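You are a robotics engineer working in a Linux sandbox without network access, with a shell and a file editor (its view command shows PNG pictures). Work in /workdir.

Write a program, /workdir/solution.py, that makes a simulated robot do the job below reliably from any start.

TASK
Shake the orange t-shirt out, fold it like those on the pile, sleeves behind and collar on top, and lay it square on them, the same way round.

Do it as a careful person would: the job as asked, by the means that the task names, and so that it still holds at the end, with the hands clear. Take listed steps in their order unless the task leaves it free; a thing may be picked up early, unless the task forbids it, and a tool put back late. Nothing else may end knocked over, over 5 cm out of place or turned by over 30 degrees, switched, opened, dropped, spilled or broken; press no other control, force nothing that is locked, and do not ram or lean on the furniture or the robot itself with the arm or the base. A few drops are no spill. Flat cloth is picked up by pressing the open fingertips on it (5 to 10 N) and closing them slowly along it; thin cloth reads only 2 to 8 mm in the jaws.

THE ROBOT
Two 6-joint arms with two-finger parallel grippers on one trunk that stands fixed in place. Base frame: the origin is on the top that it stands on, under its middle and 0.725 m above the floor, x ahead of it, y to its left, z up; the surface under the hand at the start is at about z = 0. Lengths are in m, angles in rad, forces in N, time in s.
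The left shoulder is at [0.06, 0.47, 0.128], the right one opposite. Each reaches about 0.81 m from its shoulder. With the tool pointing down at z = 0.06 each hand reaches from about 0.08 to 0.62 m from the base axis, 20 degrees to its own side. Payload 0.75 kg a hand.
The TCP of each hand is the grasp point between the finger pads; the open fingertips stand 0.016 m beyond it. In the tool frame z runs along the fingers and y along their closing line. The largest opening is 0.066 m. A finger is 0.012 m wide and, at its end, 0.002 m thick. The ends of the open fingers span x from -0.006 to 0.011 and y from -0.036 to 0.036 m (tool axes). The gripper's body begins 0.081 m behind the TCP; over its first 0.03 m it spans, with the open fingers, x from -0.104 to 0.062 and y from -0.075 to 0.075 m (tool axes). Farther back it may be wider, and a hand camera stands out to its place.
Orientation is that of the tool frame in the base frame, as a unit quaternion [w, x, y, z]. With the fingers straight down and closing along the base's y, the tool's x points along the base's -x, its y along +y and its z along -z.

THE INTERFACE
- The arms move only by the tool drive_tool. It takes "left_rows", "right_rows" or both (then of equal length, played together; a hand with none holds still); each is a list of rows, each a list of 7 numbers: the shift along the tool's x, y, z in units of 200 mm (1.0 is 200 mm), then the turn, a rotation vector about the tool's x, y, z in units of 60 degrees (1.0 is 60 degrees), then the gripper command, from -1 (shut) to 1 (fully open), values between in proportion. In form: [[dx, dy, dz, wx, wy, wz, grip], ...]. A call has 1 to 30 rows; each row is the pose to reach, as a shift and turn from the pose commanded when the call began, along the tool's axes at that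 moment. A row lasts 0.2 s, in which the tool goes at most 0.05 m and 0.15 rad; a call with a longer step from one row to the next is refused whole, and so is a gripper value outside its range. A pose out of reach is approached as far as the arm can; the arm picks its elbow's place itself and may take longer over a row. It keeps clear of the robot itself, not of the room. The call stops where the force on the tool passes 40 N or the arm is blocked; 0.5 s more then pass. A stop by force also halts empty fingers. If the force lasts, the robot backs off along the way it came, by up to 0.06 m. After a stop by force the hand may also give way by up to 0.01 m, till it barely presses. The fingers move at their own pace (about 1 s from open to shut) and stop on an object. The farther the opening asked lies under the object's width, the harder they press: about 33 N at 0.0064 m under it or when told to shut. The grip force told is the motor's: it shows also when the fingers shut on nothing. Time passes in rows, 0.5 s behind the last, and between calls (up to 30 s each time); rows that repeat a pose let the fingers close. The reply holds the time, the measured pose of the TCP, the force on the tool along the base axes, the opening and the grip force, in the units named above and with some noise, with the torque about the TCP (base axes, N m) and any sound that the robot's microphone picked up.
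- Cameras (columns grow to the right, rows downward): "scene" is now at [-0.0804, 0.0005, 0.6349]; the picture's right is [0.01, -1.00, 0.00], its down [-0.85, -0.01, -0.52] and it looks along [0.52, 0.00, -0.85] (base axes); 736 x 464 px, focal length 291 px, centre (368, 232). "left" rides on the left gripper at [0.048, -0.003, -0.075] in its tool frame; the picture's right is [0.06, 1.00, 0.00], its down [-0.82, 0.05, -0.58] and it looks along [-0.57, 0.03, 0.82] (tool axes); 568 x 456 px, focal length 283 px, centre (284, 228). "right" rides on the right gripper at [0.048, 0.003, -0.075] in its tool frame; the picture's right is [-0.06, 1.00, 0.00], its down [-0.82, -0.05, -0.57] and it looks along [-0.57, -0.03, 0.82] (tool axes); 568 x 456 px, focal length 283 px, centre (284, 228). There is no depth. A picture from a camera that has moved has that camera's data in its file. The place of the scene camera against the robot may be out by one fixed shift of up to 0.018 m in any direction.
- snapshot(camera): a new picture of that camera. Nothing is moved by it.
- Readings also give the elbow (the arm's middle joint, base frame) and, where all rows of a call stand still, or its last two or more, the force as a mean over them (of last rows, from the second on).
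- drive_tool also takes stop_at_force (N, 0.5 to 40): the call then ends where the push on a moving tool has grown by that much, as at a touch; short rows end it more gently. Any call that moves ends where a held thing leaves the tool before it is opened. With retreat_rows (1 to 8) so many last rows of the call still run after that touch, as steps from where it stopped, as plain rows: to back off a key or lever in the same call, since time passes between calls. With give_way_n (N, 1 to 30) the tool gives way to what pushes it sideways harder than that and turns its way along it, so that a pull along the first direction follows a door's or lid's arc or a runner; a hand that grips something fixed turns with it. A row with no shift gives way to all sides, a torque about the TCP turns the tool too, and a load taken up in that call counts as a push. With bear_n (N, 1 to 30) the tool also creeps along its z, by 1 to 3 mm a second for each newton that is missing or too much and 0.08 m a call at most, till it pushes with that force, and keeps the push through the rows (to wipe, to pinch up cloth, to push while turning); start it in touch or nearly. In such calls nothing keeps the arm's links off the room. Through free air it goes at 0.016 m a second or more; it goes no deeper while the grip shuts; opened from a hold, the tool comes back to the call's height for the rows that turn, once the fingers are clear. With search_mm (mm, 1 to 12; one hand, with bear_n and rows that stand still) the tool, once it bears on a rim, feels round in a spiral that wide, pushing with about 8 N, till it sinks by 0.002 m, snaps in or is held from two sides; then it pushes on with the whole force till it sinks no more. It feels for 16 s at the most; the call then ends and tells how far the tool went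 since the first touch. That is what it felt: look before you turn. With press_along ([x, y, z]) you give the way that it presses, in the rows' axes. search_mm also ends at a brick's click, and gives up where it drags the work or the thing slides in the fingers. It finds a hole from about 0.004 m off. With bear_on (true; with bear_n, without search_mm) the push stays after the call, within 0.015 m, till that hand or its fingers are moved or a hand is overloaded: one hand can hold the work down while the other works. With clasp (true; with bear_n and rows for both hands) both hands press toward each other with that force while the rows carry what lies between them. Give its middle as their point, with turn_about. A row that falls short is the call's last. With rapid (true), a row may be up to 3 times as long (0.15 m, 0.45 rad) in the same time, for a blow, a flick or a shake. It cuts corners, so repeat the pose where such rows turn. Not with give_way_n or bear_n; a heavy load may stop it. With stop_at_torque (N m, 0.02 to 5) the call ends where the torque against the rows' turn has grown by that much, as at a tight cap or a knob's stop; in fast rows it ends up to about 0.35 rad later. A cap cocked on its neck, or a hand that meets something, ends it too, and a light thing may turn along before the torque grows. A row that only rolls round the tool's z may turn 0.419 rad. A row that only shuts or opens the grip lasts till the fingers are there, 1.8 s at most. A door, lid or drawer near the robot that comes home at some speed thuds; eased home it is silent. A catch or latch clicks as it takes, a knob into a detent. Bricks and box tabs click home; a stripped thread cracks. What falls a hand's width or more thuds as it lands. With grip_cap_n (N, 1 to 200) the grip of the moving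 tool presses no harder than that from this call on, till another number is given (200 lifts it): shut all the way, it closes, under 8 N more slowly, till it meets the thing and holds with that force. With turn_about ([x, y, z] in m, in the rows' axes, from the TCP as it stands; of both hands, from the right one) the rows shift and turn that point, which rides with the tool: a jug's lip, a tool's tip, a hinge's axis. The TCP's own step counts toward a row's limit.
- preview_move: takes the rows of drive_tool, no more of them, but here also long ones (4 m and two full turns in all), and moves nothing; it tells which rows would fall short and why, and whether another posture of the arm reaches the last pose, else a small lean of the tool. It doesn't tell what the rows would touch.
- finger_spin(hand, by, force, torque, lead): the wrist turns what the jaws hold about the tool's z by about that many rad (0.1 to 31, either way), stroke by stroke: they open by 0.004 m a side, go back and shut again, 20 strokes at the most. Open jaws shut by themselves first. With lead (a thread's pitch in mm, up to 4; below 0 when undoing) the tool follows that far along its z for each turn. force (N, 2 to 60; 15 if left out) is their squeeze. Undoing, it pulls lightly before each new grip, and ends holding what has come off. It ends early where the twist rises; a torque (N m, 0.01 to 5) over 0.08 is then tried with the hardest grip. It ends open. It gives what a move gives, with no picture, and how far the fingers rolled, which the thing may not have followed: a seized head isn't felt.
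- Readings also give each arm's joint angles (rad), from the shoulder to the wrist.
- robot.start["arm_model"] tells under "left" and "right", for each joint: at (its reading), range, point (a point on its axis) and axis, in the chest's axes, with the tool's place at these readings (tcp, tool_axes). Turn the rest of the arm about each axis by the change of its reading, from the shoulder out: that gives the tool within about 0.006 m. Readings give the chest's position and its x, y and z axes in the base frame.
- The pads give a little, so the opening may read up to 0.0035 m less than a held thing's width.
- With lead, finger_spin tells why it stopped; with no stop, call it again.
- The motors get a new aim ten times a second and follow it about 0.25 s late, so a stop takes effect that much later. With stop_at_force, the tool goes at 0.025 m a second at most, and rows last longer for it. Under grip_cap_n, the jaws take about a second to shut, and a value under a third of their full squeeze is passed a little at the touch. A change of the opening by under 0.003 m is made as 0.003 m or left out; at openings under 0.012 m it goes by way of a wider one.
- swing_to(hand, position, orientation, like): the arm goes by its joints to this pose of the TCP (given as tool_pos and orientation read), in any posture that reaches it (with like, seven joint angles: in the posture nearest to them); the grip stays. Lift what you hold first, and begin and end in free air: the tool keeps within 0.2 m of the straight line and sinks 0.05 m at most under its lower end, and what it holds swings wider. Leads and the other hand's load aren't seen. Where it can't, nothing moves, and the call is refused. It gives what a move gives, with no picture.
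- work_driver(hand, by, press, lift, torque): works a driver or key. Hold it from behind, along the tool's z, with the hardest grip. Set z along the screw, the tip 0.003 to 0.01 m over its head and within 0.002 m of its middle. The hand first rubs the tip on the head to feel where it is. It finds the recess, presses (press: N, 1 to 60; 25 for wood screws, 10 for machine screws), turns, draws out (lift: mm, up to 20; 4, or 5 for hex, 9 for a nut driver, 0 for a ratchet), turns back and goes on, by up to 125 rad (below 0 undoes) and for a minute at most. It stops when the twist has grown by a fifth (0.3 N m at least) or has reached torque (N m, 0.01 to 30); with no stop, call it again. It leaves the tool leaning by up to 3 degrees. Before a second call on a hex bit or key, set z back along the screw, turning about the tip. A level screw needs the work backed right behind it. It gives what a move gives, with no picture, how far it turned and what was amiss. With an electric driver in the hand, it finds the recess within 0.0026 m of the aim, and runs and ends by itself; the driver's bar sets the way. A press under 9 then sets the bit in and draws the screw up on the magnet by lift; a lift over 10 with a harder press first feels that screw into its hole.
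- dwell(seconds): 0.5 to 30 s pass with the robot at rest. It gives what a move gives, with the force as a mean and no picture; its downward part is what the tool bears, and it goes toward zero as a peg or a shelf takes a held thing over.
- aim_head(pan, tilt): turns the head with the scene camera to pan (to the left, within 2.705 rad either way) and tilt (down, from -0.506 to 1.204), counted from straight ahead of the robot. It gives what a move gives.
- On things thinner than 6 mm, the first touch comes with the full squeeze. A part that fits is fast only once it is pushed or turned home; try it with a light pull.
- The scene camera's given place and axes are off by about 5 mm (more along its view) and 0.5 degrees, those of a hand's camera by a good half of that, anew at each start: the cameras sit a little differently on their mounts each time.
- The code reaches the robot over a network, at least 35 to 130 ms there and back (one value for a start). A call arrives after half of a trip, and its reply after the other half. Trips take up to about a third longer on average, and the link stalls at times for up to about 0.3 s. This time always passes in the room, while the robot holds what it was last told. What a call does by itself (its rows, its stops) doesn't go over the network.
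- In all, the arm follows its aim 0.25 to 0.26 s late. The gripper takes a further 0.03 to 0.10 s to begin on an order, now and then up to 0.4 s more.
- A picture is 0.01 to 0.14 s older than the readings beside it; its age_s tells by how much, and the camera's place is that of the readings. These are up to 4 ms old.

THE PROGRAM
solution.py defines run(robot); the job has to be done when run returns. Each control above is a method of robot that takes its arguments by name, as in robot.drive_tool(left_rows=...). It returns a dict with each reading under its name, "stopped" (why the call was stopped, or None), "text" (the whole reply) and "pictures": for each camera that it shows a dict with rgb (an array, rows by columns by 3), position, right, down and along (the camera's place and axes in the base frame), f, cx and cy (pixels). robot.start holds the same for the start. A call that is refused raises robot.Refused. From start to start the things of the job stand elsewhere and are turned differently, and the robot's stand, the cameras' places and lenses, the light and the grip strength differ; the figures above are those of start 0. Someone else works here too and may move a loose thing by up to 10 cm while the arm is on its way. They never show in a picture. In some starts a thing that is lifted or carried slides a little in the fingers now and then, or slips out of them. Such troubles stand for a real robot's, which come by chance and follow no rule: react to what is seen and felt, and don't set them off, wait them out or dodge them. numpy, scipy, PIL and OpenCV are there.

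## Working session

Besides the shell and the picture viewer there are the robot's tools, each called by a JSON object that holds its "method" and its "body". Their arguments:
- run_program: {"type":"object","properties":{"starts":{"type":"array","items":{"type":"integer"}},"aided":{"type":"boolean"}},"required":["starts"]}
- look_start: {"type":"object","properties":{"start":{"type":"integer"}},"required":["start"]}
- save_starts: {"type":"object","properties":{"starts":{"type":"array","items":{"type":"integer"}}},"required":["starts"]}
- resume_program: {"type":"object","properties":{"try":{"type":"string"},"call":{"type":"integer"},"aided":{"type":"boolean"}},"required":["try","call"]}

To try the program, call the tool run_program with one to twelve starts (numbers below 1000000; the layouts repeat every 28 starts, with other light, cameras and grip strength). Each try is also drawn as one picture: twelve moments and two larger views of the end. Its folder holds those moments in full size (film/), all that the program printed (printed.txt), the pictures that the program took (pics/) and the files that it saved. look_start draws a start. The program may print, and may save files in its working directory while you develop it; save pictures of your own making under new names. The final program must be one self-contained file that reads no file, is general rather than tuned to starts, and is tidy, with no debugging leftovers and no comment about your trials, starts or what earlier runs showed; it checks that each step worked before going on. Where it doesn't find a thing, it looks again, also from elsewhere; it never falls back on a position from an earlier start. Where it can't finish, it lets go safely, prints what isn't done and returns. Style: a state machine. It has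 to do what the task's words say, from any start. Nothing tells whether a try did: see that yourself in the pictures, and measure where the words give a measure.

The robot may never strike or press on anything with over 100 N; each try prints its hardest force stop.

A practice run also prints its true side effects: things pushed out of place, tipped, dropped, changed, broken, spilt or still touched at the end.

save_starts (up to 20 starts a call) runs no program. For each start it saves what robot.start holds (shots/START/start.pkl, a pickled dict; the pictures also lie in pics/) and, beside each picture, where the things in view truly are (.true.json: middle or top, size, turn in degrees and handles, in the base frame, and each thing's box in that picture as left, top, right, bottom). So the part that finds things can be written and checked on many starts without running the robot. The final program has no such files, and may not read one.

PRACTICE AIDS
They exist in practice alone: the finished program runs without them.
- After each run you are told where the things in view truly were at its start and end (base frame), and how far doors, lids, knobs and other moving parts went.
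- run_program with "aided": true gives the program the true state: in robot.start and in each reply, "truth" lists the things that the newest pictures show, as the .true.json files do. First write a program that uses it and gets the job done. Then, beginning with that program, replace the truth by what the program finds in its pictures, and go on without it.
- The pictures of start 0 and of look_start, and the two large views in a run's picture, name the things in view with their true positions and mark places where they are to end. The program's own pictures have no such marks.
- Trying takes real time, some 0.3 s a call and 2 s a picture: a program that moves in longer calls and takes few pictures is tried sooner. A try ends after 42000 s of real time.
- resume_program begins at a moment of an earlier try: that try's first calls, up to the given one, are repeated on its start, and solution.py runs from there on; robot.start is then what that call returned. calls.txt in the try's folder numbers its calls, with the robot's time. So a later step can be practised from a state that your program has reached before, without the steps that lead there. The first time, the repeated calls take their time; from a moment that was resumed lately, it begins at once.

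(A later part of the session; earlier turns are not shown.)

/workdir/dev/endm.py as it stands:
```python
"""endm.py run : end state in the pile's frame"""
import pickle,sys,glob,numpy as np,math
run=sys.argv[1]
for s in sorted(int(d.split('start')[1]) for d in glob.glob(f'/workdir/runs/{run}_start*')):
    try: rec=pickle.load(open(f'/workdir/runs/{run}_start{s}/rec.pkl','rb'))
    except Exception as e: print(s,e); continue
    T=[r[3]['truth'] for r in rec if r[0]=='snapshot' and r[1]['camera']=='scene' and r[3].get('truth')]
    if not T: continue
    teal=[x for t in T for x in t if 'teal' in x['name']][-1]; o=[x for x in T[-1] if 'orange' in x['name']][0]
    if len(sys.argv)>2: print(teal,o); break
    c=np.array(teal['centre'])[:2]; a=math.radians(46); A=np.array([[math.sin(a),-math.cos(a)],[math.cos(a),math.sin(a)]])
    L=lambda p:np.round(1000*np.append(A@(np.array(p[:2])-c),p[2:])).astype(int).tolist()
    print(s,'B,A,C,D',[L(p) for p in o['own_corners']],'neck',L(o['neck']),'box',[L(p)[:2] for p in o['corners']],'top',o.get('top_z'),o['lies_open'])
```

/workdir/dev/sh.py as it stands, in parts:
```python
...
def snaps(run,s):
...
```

```bash
cd /workdir/dev; for s in 0 1 2 3 4 5 6 7 8 9 10 11; do echo "== $s"; grep -E 'VARIANT|SHOULDER|STRIP|PACKET|LIFT|TROUBLE|SPREAD|LENGTH' ../runs/017_start$s/log.txt | cut -c1-330 | sed -e 's/np.float64//g' | grep -v VARIANT; grep PINCH ../runs/017_start$s/log.txt | awk '{printf "%s%s ", substr($2,1,1), $NF}'; echo; done; COLS=6 RES=0.0016 BOX="(0.0,0.5),(-0.3,0.28)" python3 sh.py 017 turn_hem_under,fold_in_half,take_packet 0,2,3,4,5,6; cp o.png o1.png
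```

```text
== 0
LENGTH 0.41
LENGTH 0.546
SPREAD 0.199 0.145
SHOULDER 0.916 209.558 [ 0.17  -0.125] True
STRIP [ 0.168 -0.085] 60.399 0.179 0.436 0.011
STRIP [ 0.186 -0.053] 61.774 0.183 0.372 0.006
PACKET [0.285 0.114] 59.004 0.192 0.23 0.004 [-0.069 -0.106] [ 0.069 -0.112] [[0.002, -0.034], [-0.08, -0.015], [0.033, -0.033], [-0.02, -0.039], [0.004, -0.111]]
LIFT [(0.0), (0.0)] [0.004, 0.015] [0.0035, 0.0044]
PACKET [0.286 0.113] 57.19 0.193 0.217 0.004 [-0.069 -0.088] [ 0.069 -0.102] [[-0.001, -0.042], [-0.079, -0.04], [0.033, -0.036], [-0.028, -0.051], [-0.002, -0.105]]
LIFT [(0.0), (0.0)] [0.048, 0.109] [0.0074, 0.0046]
TROUBLE the hem stays behind
r0.004 l0.003 l0.004 l0.004 r0.003 l0.006 r0.007 l0.005 r0.006 l0.004 r0.006 l0.008 r0.005 
== 1
LENGTH 0.4
LENGTH 0.57
SPREAD 0.151 0.095
SHOULDER 0.747 193.607 [ 0.194 -0.074] False
TROUBLE the cloth is not where its outline says
r0.003 l0.003 l0.003 l0.004 r0.003 
== 2
LENGTH 0.41
LENGTH 0.58
SPREAD 0.135 0.099
SHOULDER 0.771 217.25 [ 0.201 -0.149] True
STRIP [ 0.18  -0.083] 63.293 0.178 0.438 0.005
STRIP [ 0.2   -0.044] 63.236 0.179 0.369 0.016
PACKET [0.29  0.119] 63.458 0.186 0.214 0.006 [-0.066 -0.104] [ 0.065 -0.101] [[-0.005, -0.023], [-0.092, -0.012], [0.053, -0.018], [-0.061, -0.029], [-0.008, -0.104]]
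LIFT [(0.0), (0.0)] [0.012, 0.004] [0.0017, 0.0034]
PACKET [0.298 0.129] 62.949 0.182 0.19 0.011 [-0.064 -0.095] [ 0.064 -0.096] [[-0.012, -0.04], [-0.096, -0.025], [0.051, -0.033], [-0.055, -0.052], [-0.018, -0.097]]
LIFT [(0.0), (0.0)] [0.013, 0.004] [0.0036, 0.006]
TROUBLE the hem stays behind
r0.008 l0.003 l0.003 l0.008 r0.009 l0.007 r0.008 l0.007 r0.007 l0.008 r0.004 l0.004 r0.007 
== 3
LENGTH 0.416
LENGTH 0.562
SPREAD 0.175 0.131
SHOULDER 0.952 213.482 [ 0.188 -0.119] True
STRIP [ 0.185 -0.088] 64.101 0.189 0.443 0.005
STRIP [ 0.198 -0.05 ] 61.427 0.19 0.364 0.012
PACKET [0.295 0.12 ] 64.101 0.205 0.247 0.005 [-0.07  -0.115] [ 0.07  -0.118] [[0.033, -0.045], [-0.086, -0.051], [0.026, -0.022], [-0.037, -0.065], [-0.027, -0.118]]
LIFT [(0.0), (0.0)] [0.019, 0.007] [0.002, 0.0024]
PACKET [0.297 0.127] 62.573 0.207 0.232 0.004 [-0.07  -0.111] [ 0.07 -0.11] [[0.036, -0.057], [-0.088, -0.066], [0.028, -0.031], [-0.03, -0.076], [-0.023, -0.115]]
LIFT [(0.0), (0.0)] [0.01, 0.005] [0.0066, 0.0057]
TROUBLE the hem stays behind
r0.004 l0.003 l0.003 l0.005 r0.003 l0.007 r0.007 l0.007 r0.007 l0.0 l0.0 r0.004 l0.007 r0.006 
== 4
LENGTH 0.41
LENGTH 0.533
SPREAD 0.123 0.081
SHOULDER 0.88 211.582 [ 0.184 -0.11 ] True
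STRIP [ 0.179 -0.077] 66.407 0.172 0.448 0.005
STRIP [ 0.195 -0.032] 64.688 0.175 0.4 0.012
PACKET [0.261 0.13 ] 58.259 0.182 0.231 0.003 [-0.064 -0.104] [ 0.064 -0.117] [[-0.0, 0.022], [-0.018, 0.053], [0.053, -0.018], [-0.035, -0.031], [0.007, -0.113]]
LIFT [(0.0), (0.0)] [0.01, 0.001] [0.0065, 0.006]
PACKET [0.263 0.129] 61.474 0.186 0.224 0.004 [-0.066 -0.097] [ 0.066 -0.106] [[-0.001, 0.021], [-0.017, 0.054], [0.043, -0.034], [-0.026, -0.035], [-0.004, -0.111]]
LIFT [(0.0), (0.0)] [0.01, 0.001] [0.008, 0.007]
TROUBLE the hem stays behind
r0.004 l0.004 l0.003 l0.003 r0.003 l0.006 r0.007 l0.007 r0.008 l0.008 r0.007 l0.008 r0.008 
== 5
LENGTH 0.38
LENGTH 0.565
SPREAD 0.125 0.095
SHOULDER 0.976 208.444 [ 0.168 -0.115] True
STRIP [ 0.178 -0.089] 63.998 0.187 0.433 0.006
STRIP [ 0.189 -0.059] 62.661 0.19 0.364 0.007
PACKET [0.286 0.111] 55.276 0.195 0.235 0.005 [-0.07  -0.113] [ 0.07  -0.104] [[0.039, 0.021], [-0.049, 0.011], [0.029, -0.025], [-0.02, -0.036], [-0.002, -0.113]]
LIFT [(0.0), (0.0)] [0.003, 0.001] [0.0067, 0.007]
PACKET [0.288 0.111] 55.563 0.2 0.229 0.006 [-0.07  -0.111] [ 0.07  -0.073] [[0.037, 0.02], [-0.051, 0.01], [0.035, -0.028], [-0.025, -0.051], [-0.001, -0.096]]
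LIFT [(0.0), (0.0)] [0.003, 0.001] [0.0046, 0.0042]
TROUBLE the hem stays behind
r0.003 l0.005 l0.004 l0.004 r0.003 l0.005 r0.005 l0.007 r0.008 l0.007 r0.007 l0.005 r0.005 
== 6
LENGTH 0.4
LENGTH 0.573
SPREAD 0.133 0.101
SHOULDER 0.819 206.418 [ 0.165 -0.116] True
STRIP [ 0.18  -0.094] 66.584 0.18 0.437 0.007
STRIP [ 0.19  -0.064] 62.516 0.178 0.339 0.008
PACKET [0.291 0.125] 62.229 0.177 0.237 0.008 [-0.061 -0.112] [ 0.061 -0.123] [[0.013, 0.001], [-0.043, 0.029], [0.048, -0.028], [-0.018, -0.026], [0.002, -0.119]]
LIFT [(0.0), (0.0)] [0.014, 0.001] [0.0034, 0.0054]
PACKET [0.29  0.114] 61.37 0.179 0.249 0.012 [-0.062 -0.112] [ 0.062 -0.13 ] [[0.014, -0.006], [-0.048, 0.039], [0.048, -0.044], [-0.017, -0.035], [0.004, -0.125]]
LIFT [(0.0), (0.0)] [0.009, 0.001] [0.0072, 0.0059]
TROUBLE the hem stays behind
r0.003 l0.006 l0.003 l0.003 r0.003 l0.007 r0.007 l0.007 r0.006 l0.004 r0.006 l0.007 r0.006 
== 7
LENGTH 0.425
LENGTH 0.545
SPREAD 0.111 0.103
TROUBLE no corner of the hem lies flat
r0.003 l0.003 l0.003 
== 8
LENGTH 0.4
LENGTH 0.551
SPREAD 0.257 0.269
SHOULDER 0.94 210.98 [ 0.17 -0.12] True
STRIP [ 0.207 -0.072] 62.338 0.18 0.432 0.012
PACKET [0.317 0.109] 59.346 0.216 0.211 0.005 [-0.07 -0.1 ] [ 0.07 -0.1 ] [[0.024, -0.046], [-0.077, -0.033], [-0.001, -0.053], [-0.026, -0.044], [-0.003, -0.1]]
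LIFT [(0.0), (0.0)] [0.002, 0.046] [0.0055, 0.0046]
PACKET [0.311 0.111] 62.688 0.213 0.194 0.004 [-0.07  -0.086] [ 0.07  -0.096] [[0.01, -0.05], [-0.091, -0.072], [-0.001, -0.047], [-0.026, -0.052], [-0.005, -0.083]]
LIFT [(0.0), (0.0)] [0.049, 0.095] [0.0085, 0.0085]
TROUBLE the hem stays behind
r0.004 l0.004 l0.004 r0.004 l0.006 r0.007 l0.007 r0.005 l0.009 r0.009 
== 9
LENGTH 0.39
LENGTH 0.576
SPREAD 0.159 0.125
SHOULDER 0.976 209.102 [ 0.167 -0.12 ] True
STRIP [ 0.212 -0.074] 64.042 0.18 0.439 0.01
PACKET [0.309 0.109] 57.962 0.201 0.235 0.008 [-0.07  -0.116] [ 0.07  -0.109] [[0.022, -0.067], [-0.046, -0.001], [0.02, -0.035], [-0.034, -0.052], [-0.021, -0.114]]
LIFT [(0.0), (0.0)] [0.097, 0.002] [0.0036, 0.0066]
PACKET [0.312 0.108] 55.416 0.199 0.21 0.008 [-0.07  -0.108] [ 0.07  -0.109] [[0.022, -0.074], [-0.042, -0.011], [0.024, -0.044], [-0.029, -0.063], [-0.025, -0.086]]
LIFT [(0.0), (0.0)] [0.013, 0.001] [0.0051, 0.0069]
TROUBLE the hem stays behind
r0.005 l0.002 l0.003 l0.009 r0.004 l0.007 r0.005 l0.004 r0.007 l0.005 r0.007 
== 10
LENGTH 0.411
LENGTH 0.548
SPREAD 0.175 0.113
SHOULDER 0.639 207.885 [ 0.154 -0.141] True
STRIP [ 0.191 -0.067] 61.383 0.188 0.43 0.006
TROUBLE no room for the hand
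r0.004 l0.004 l0.003 l0.004 r0.003 l0.004 r0.004 
== 11
LENGTH 0.415
LENGTH 0.571
SPREAD 0.183 0.141
SHOULDER 0.964 209.725 [ 0.169 -0.118] True
STRIP [ 0.212 -0.072] 65.041 0.192 0.439 0.003
PACKET [0.304 0.113] 63.672 0.207 0.222 0.004 [-0.07  -0.109] [ 0.07  -0.103] [[0.019, -0.084], [-0.049, 0.01], [-0.03, -0.049], [-0.017, -0.057], [-0.015, -0.106]]
LIFT [(0.0), (0.0)] [0.09, 0.001] [0.0018, 0.0037]
PACKET [0.31  0.112] 62.717 0.2 0.212 0.01 [-0.07  -0.088] [ 0.07  -0.097] [[0.011, -0.105], [-0.053, 0.006], [-0.03, -0.057], [-0.022, -0.068], [-0.025, -0.085]]
LIFT [(0.0), (0.0)] [0.104, 0.044] [0.0106, 0.0045]
TROUBLE the hem stays behind
r0.003 l0.003 l0.003 l0.004 r0.004 l0.007 r0.007 l0.0 l0.0 r0.004 l0.011 r0.007 
```

View /workdir/dev/o1.png

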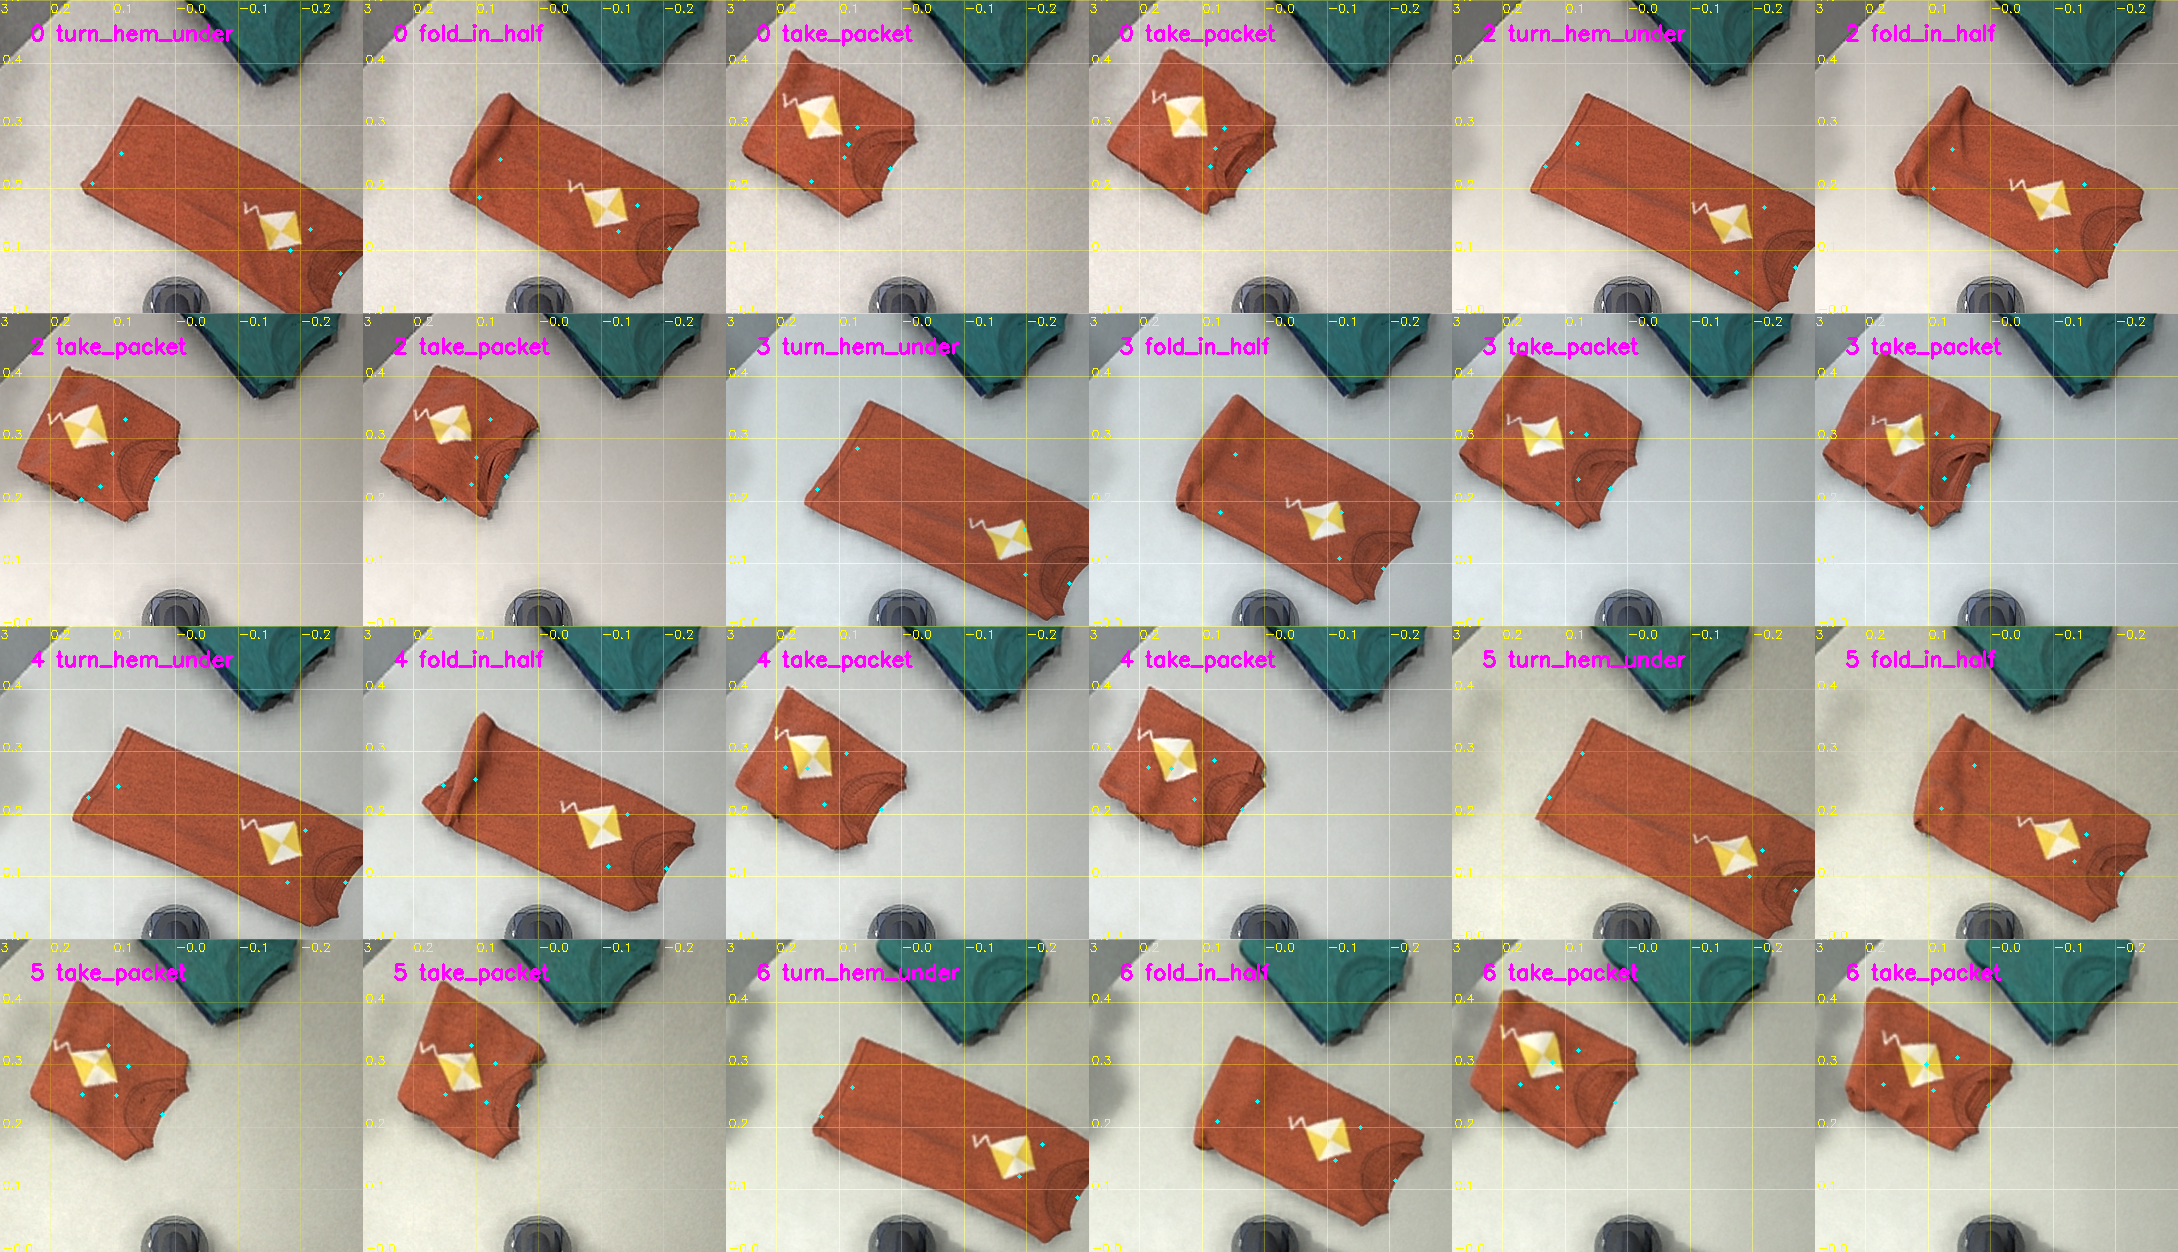

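```bash
cd /workdir/dev; Z=0.055 RES=0.0009 BOX="(0.28,0.68),(-0.32,0.1)" python3 sh.py 015 end; cp o.png o1.png; python3 endm.py 015; grep -h VARIANT ../runs/015_start{1,3,5,6,7,10}/log.txt | cut -c1-300; python3 - <<'E'
from sh import *
ims=[]
for s in (1,3,5,6,7,10):
    L,cam=snaps('015',s)
    for t,f,T in L:
        if t in('hangP','ready'):
            im=cv2.imread(f)[30:300,220:560]; im=cv2.resize(im,None,fx=1.4,fy=1.4,interpolation=cv2.INTER_CUBIC); im=np.clip(im*(215/np.percentile(im,85)),0,255).astype('u1'); cv2.putText(im,f'{s} {t}',(10,20),0,.7,(255,0,255),2); ims.append(im)
while len(ims)%4: ims.append(ims[0]*0)
cv2.imwrite('o2.png',np.vstack([np.hstack(ims[i:i+4]) for i in range(0,len(ims),4)]))
E
```

```text
0 B,A,C,D [[94, -64, 42], [-81, -35, 61], [-24, -73, 43], [43, -59, 54]] neck [7, -111, 43] box [[-96, 113], [-114, -85], [113, -92], [95, 118]] top 0.072 0.36
1 B,A,C,D [[121, -62, 9], [-132, -44, 2], [20, -56, 51], [39, -72, 43]] neck [-23, -118, 40] box [[-107, -99], [104, -96], [89, 103], [-98, 114]] top 0.076 0.35
2 B,A,C,D [[82, -74, 49], [-114, -62, 2], [-1, -38, 49], [69, -97, 46]] neck [-17, -121, 38] box [[-108, 107], [-111, -98], [135, -84], [84, 107]] top 0.078 0.36
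3 B,A,C,D [[111, -66, 11], [-103, -65, 28], [-41, -101, 45], [85, -103, 40]] neck [-14, -122, 29] box [[-98, 100], [-132, -92], [134, -79], [94, 84]] top 0.081 0.37
4 B,A,C,D [[131, -55, 2], [-113, -40, 3], [-5, -48, 50], [89, -77, 45]] neck [-40, -117, 40] box [[-120, -91], [135, -99], [99, 105], [-100, 121]] top 0.069 0.39
5 B,A,C,D [[91, -67, 46], [-83, -69, 47], [12, -31, 48], [37, -52, 55]] neck [-23, -100, 43] box [[-111, -81], [126, -77], [102, 104], [-89, 113]] top 0.079 0.32
6 B,A,C,D [[69, -76, 49], [-90, -101, 54], [23, -31, 60], [37, -86, 43]] neck [-44, -105, 47] box [[-86, 112], [-100, -106], [120, -82], [72, 110]] top 0.081 0.32
7 B,A,C,D [[77, -69, 52], [-85, -90, 52], [28, -41, 55], [22, -80, 46]] neck [2, -112, 43] box [[-96, 105], [-107, -98], [122, -76], [80, 119]] top 0.083 0.33
8 B,A,C,D [[141, -48, 2], [-81, -73, 47], [-32, -56, 58], [115, -69, 1]] neck [-18, -113, 43] box [[-113, -94], [127, -81], [106, 98], [-104, 104]] top 0.077 0.34
9 B,A,C,D [[-353, 58, 2], [-219, 163, 4], [-174, -171, 15], [-281, -192, 7]] neck [-48, -178, 7] box [[-363, 54], [-296, -208], [13, -156], [-174, 184]] top 0.062 0.55
10 B,A,C,D [[100, -65, 37], [-31, -76, 56], [2, -51, 49], [43, -100, 43]] neck [-6, -119, 39] box [[-88, 111], [-101, -89], [120, -101], [99, 109]] top 0.074 0.34
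11 B,A,C,D [[-252, 54, 2], [-152, 110, 7], [-115, -185, 13], [-101, -200, 6]] neck [23, -249, 2] box [[-295, 36], [-145, -258], [67, -238], [-106, 130]] top 0.063 0.53
VARIANT {'troubles': 1, 'span': 0.357, 'tilt': 0.25, 'turnz': 0.2, 'flick': 0.07, 'tilted': (0.31, 0.17), 'open': 0.04, 'force': 6.0, 'quick': True, 'inset': 0.05}
VARIANT {'troubles': 1, 'span': 0.357, 'tilt': 0.25, 'turnz': 0.19, 'flick': 0.07, 'tilted': (0.28, 0.24), 'open': 0.04, 'force': 6.0, 'quick': False, 'inset': 0.06}
VARIANT {'troubles': 1, 'span': 0.357, 'tilt': 0.25, 'turnz': 0.2, 'flick': 0.07, 'tilted': (0.28, 0.24), 'open': 0.048, 'force': 6.0, 'quick': True, 'inset': 0.06}
VARIANT {'troubles': 1, 'span': 0.357, 'tilt': 0.25, 'turnz': 0.19, 'flick': 0.0, 'tilted': (0.28, 0.24), 'open': 0.048, 'force': 6.0, 'quick': True, 'inset': 0.05}
VARIANT {'troubles': 1, 'span': 0.357, 'tilt': 0.25, 'turnz': 0.19, 'flick': 0.07, 'tilted': (0.31, 0.17), 'open': 0.048, 'force': 6.0, 'quick': False, 'inset': 0.05}
VARIANT {'troubles': 1, 'span': 0.357, 'tilt': 0.25, 'turnz': 0.19, 'flick': 0.0, 'tilted': (0.31, 0.17), 'open': 0.04, 'force': 9.0, 'quick': True, 'inset': 0.06}
```

View /workdir/dev/o1.png

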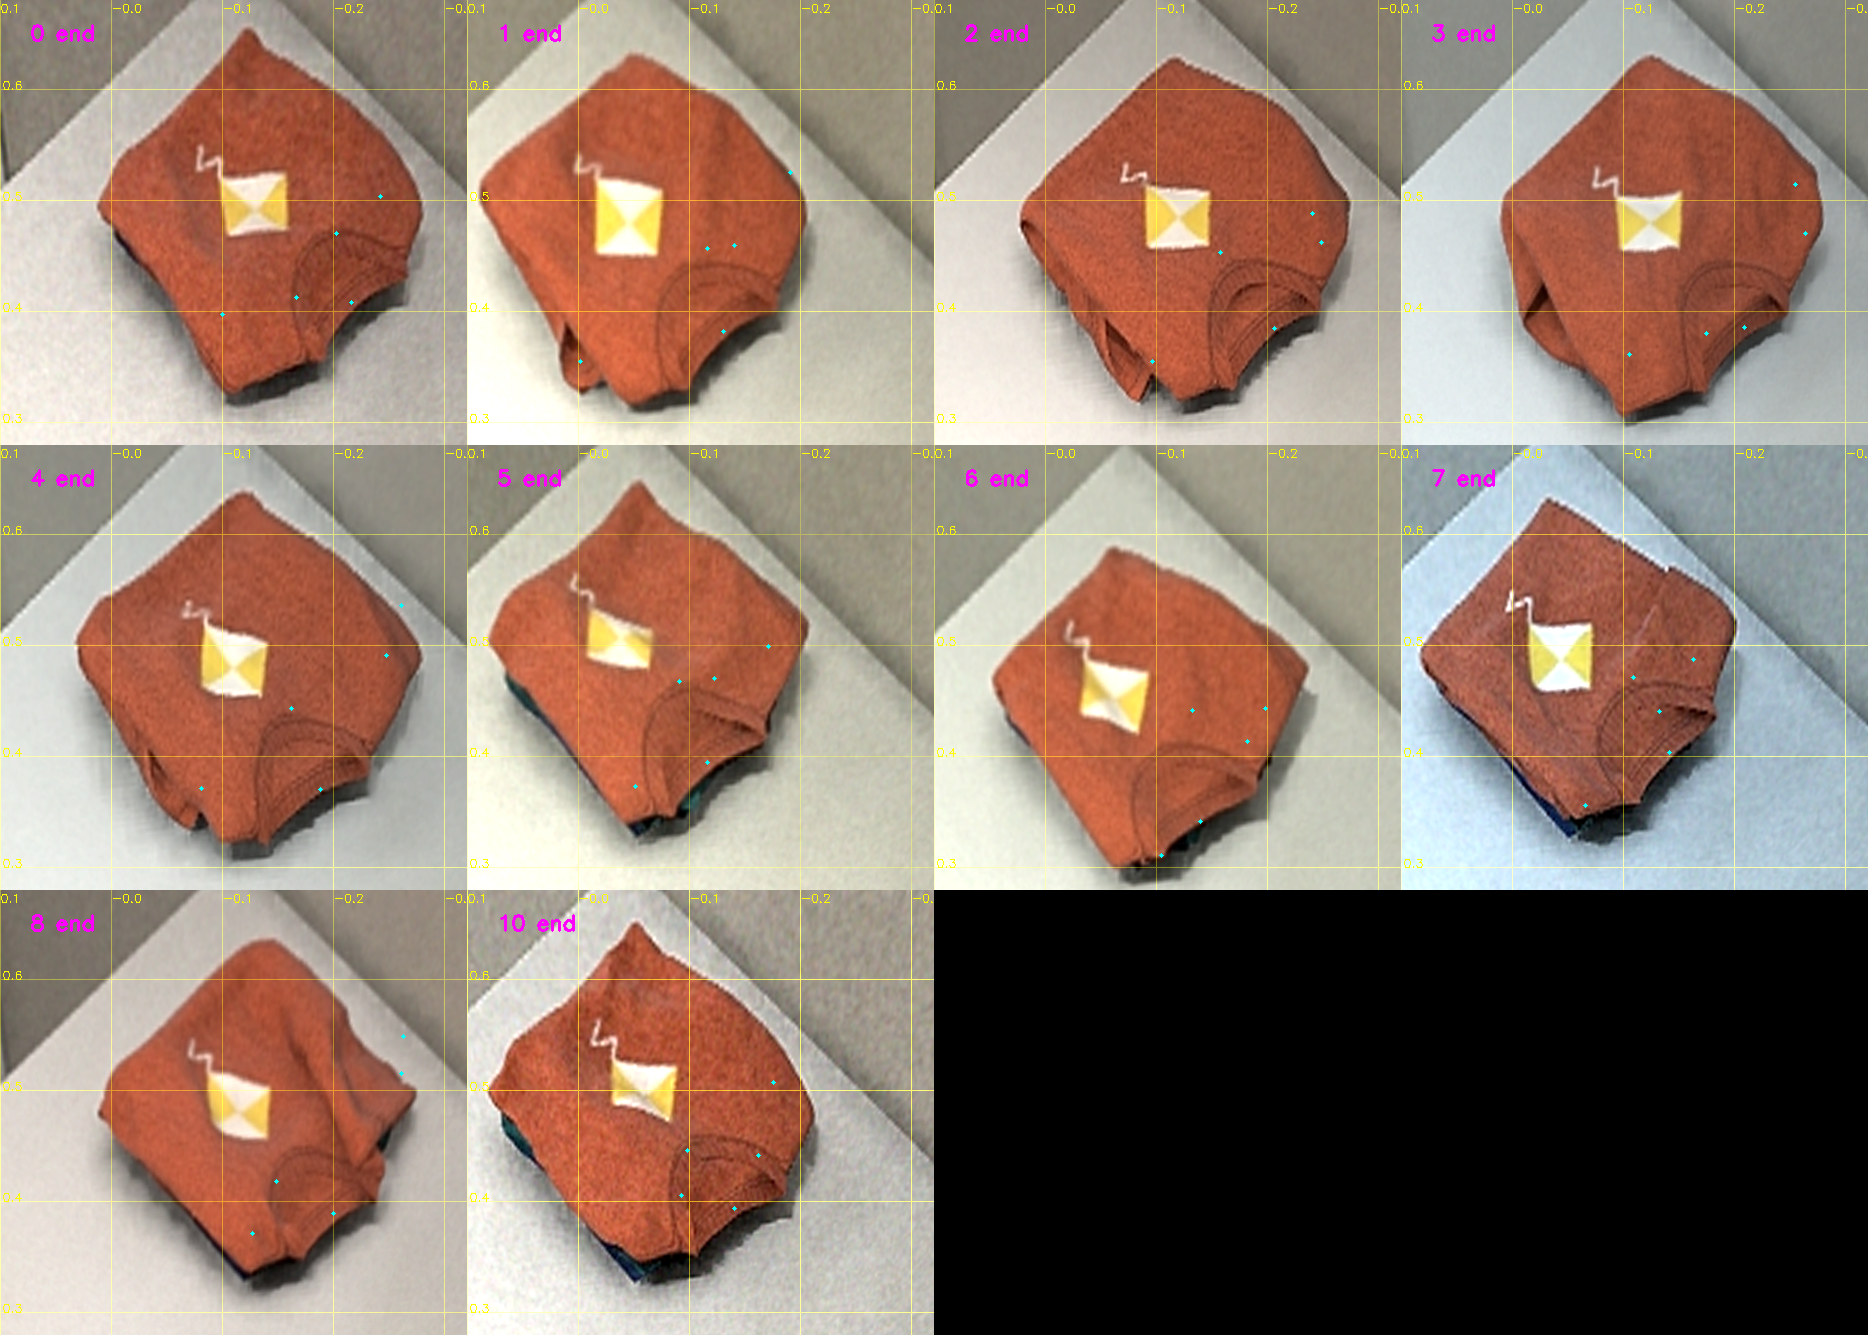

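View /workdir/dev/o2.png

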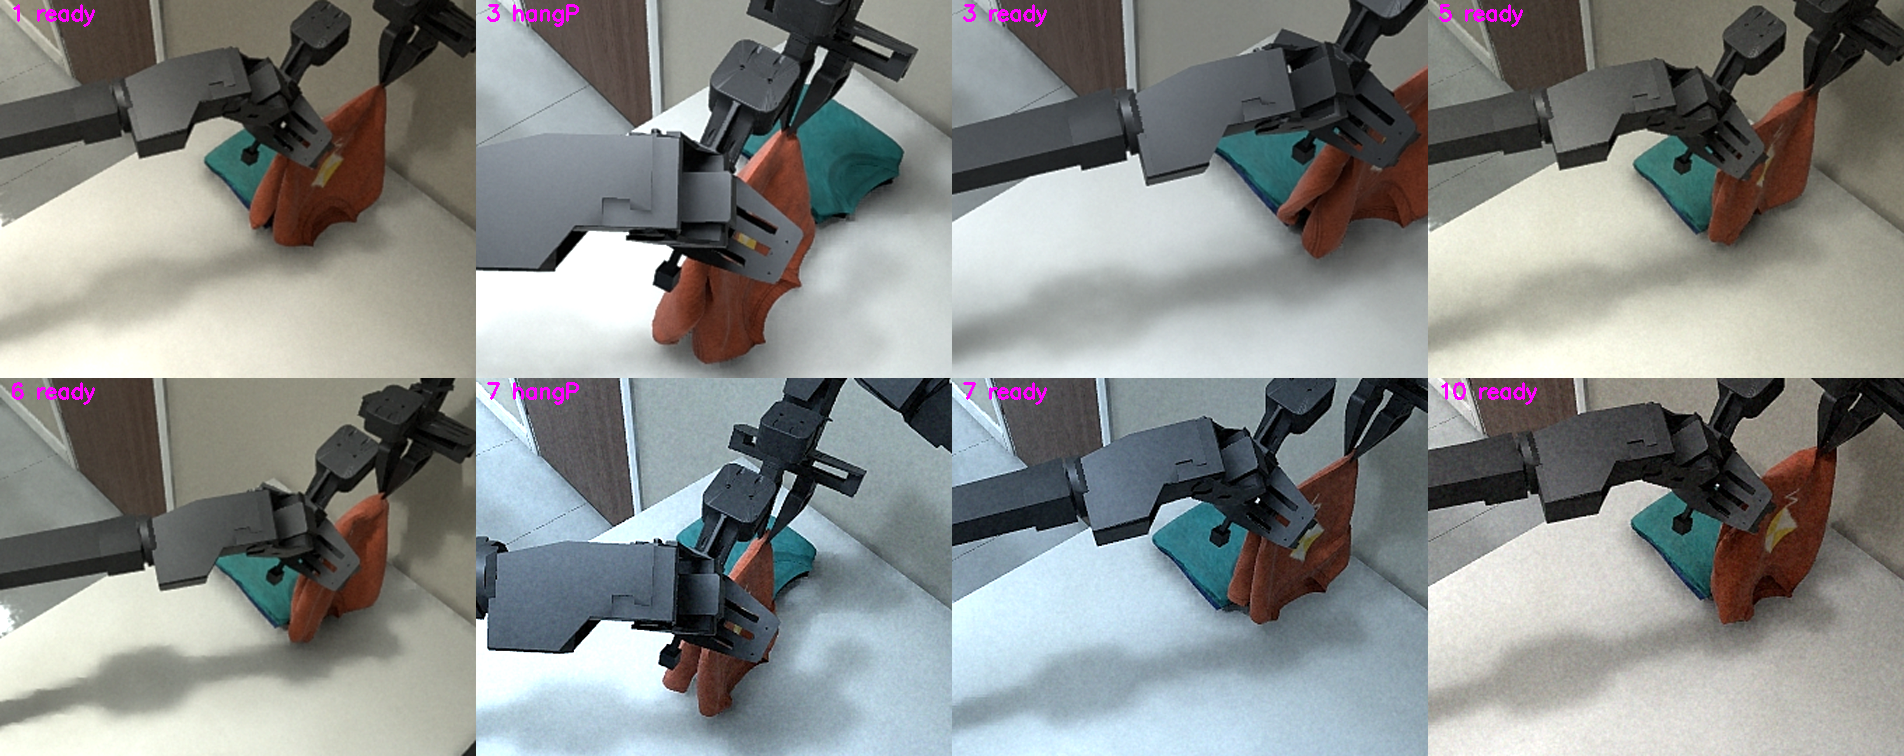

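```bash
which gcc cc g++ clang tcc rustc go as ld node java 2>/dev/null; python3 -V; python3 -m pip list 2>/dev/null | head -40; nproc; free -g | head -2; cd /workdir/dev; COLS=4 python3 sh.py 017 spread,take_sleeve,lay_by_sleeves,lay_by_diagonal,trouble 1,7,10 raw
```

```text
Python 3.13.15
2
               total        used        free      shared  buff/cache   available
Mem:               3           0           3           0           0           3
```

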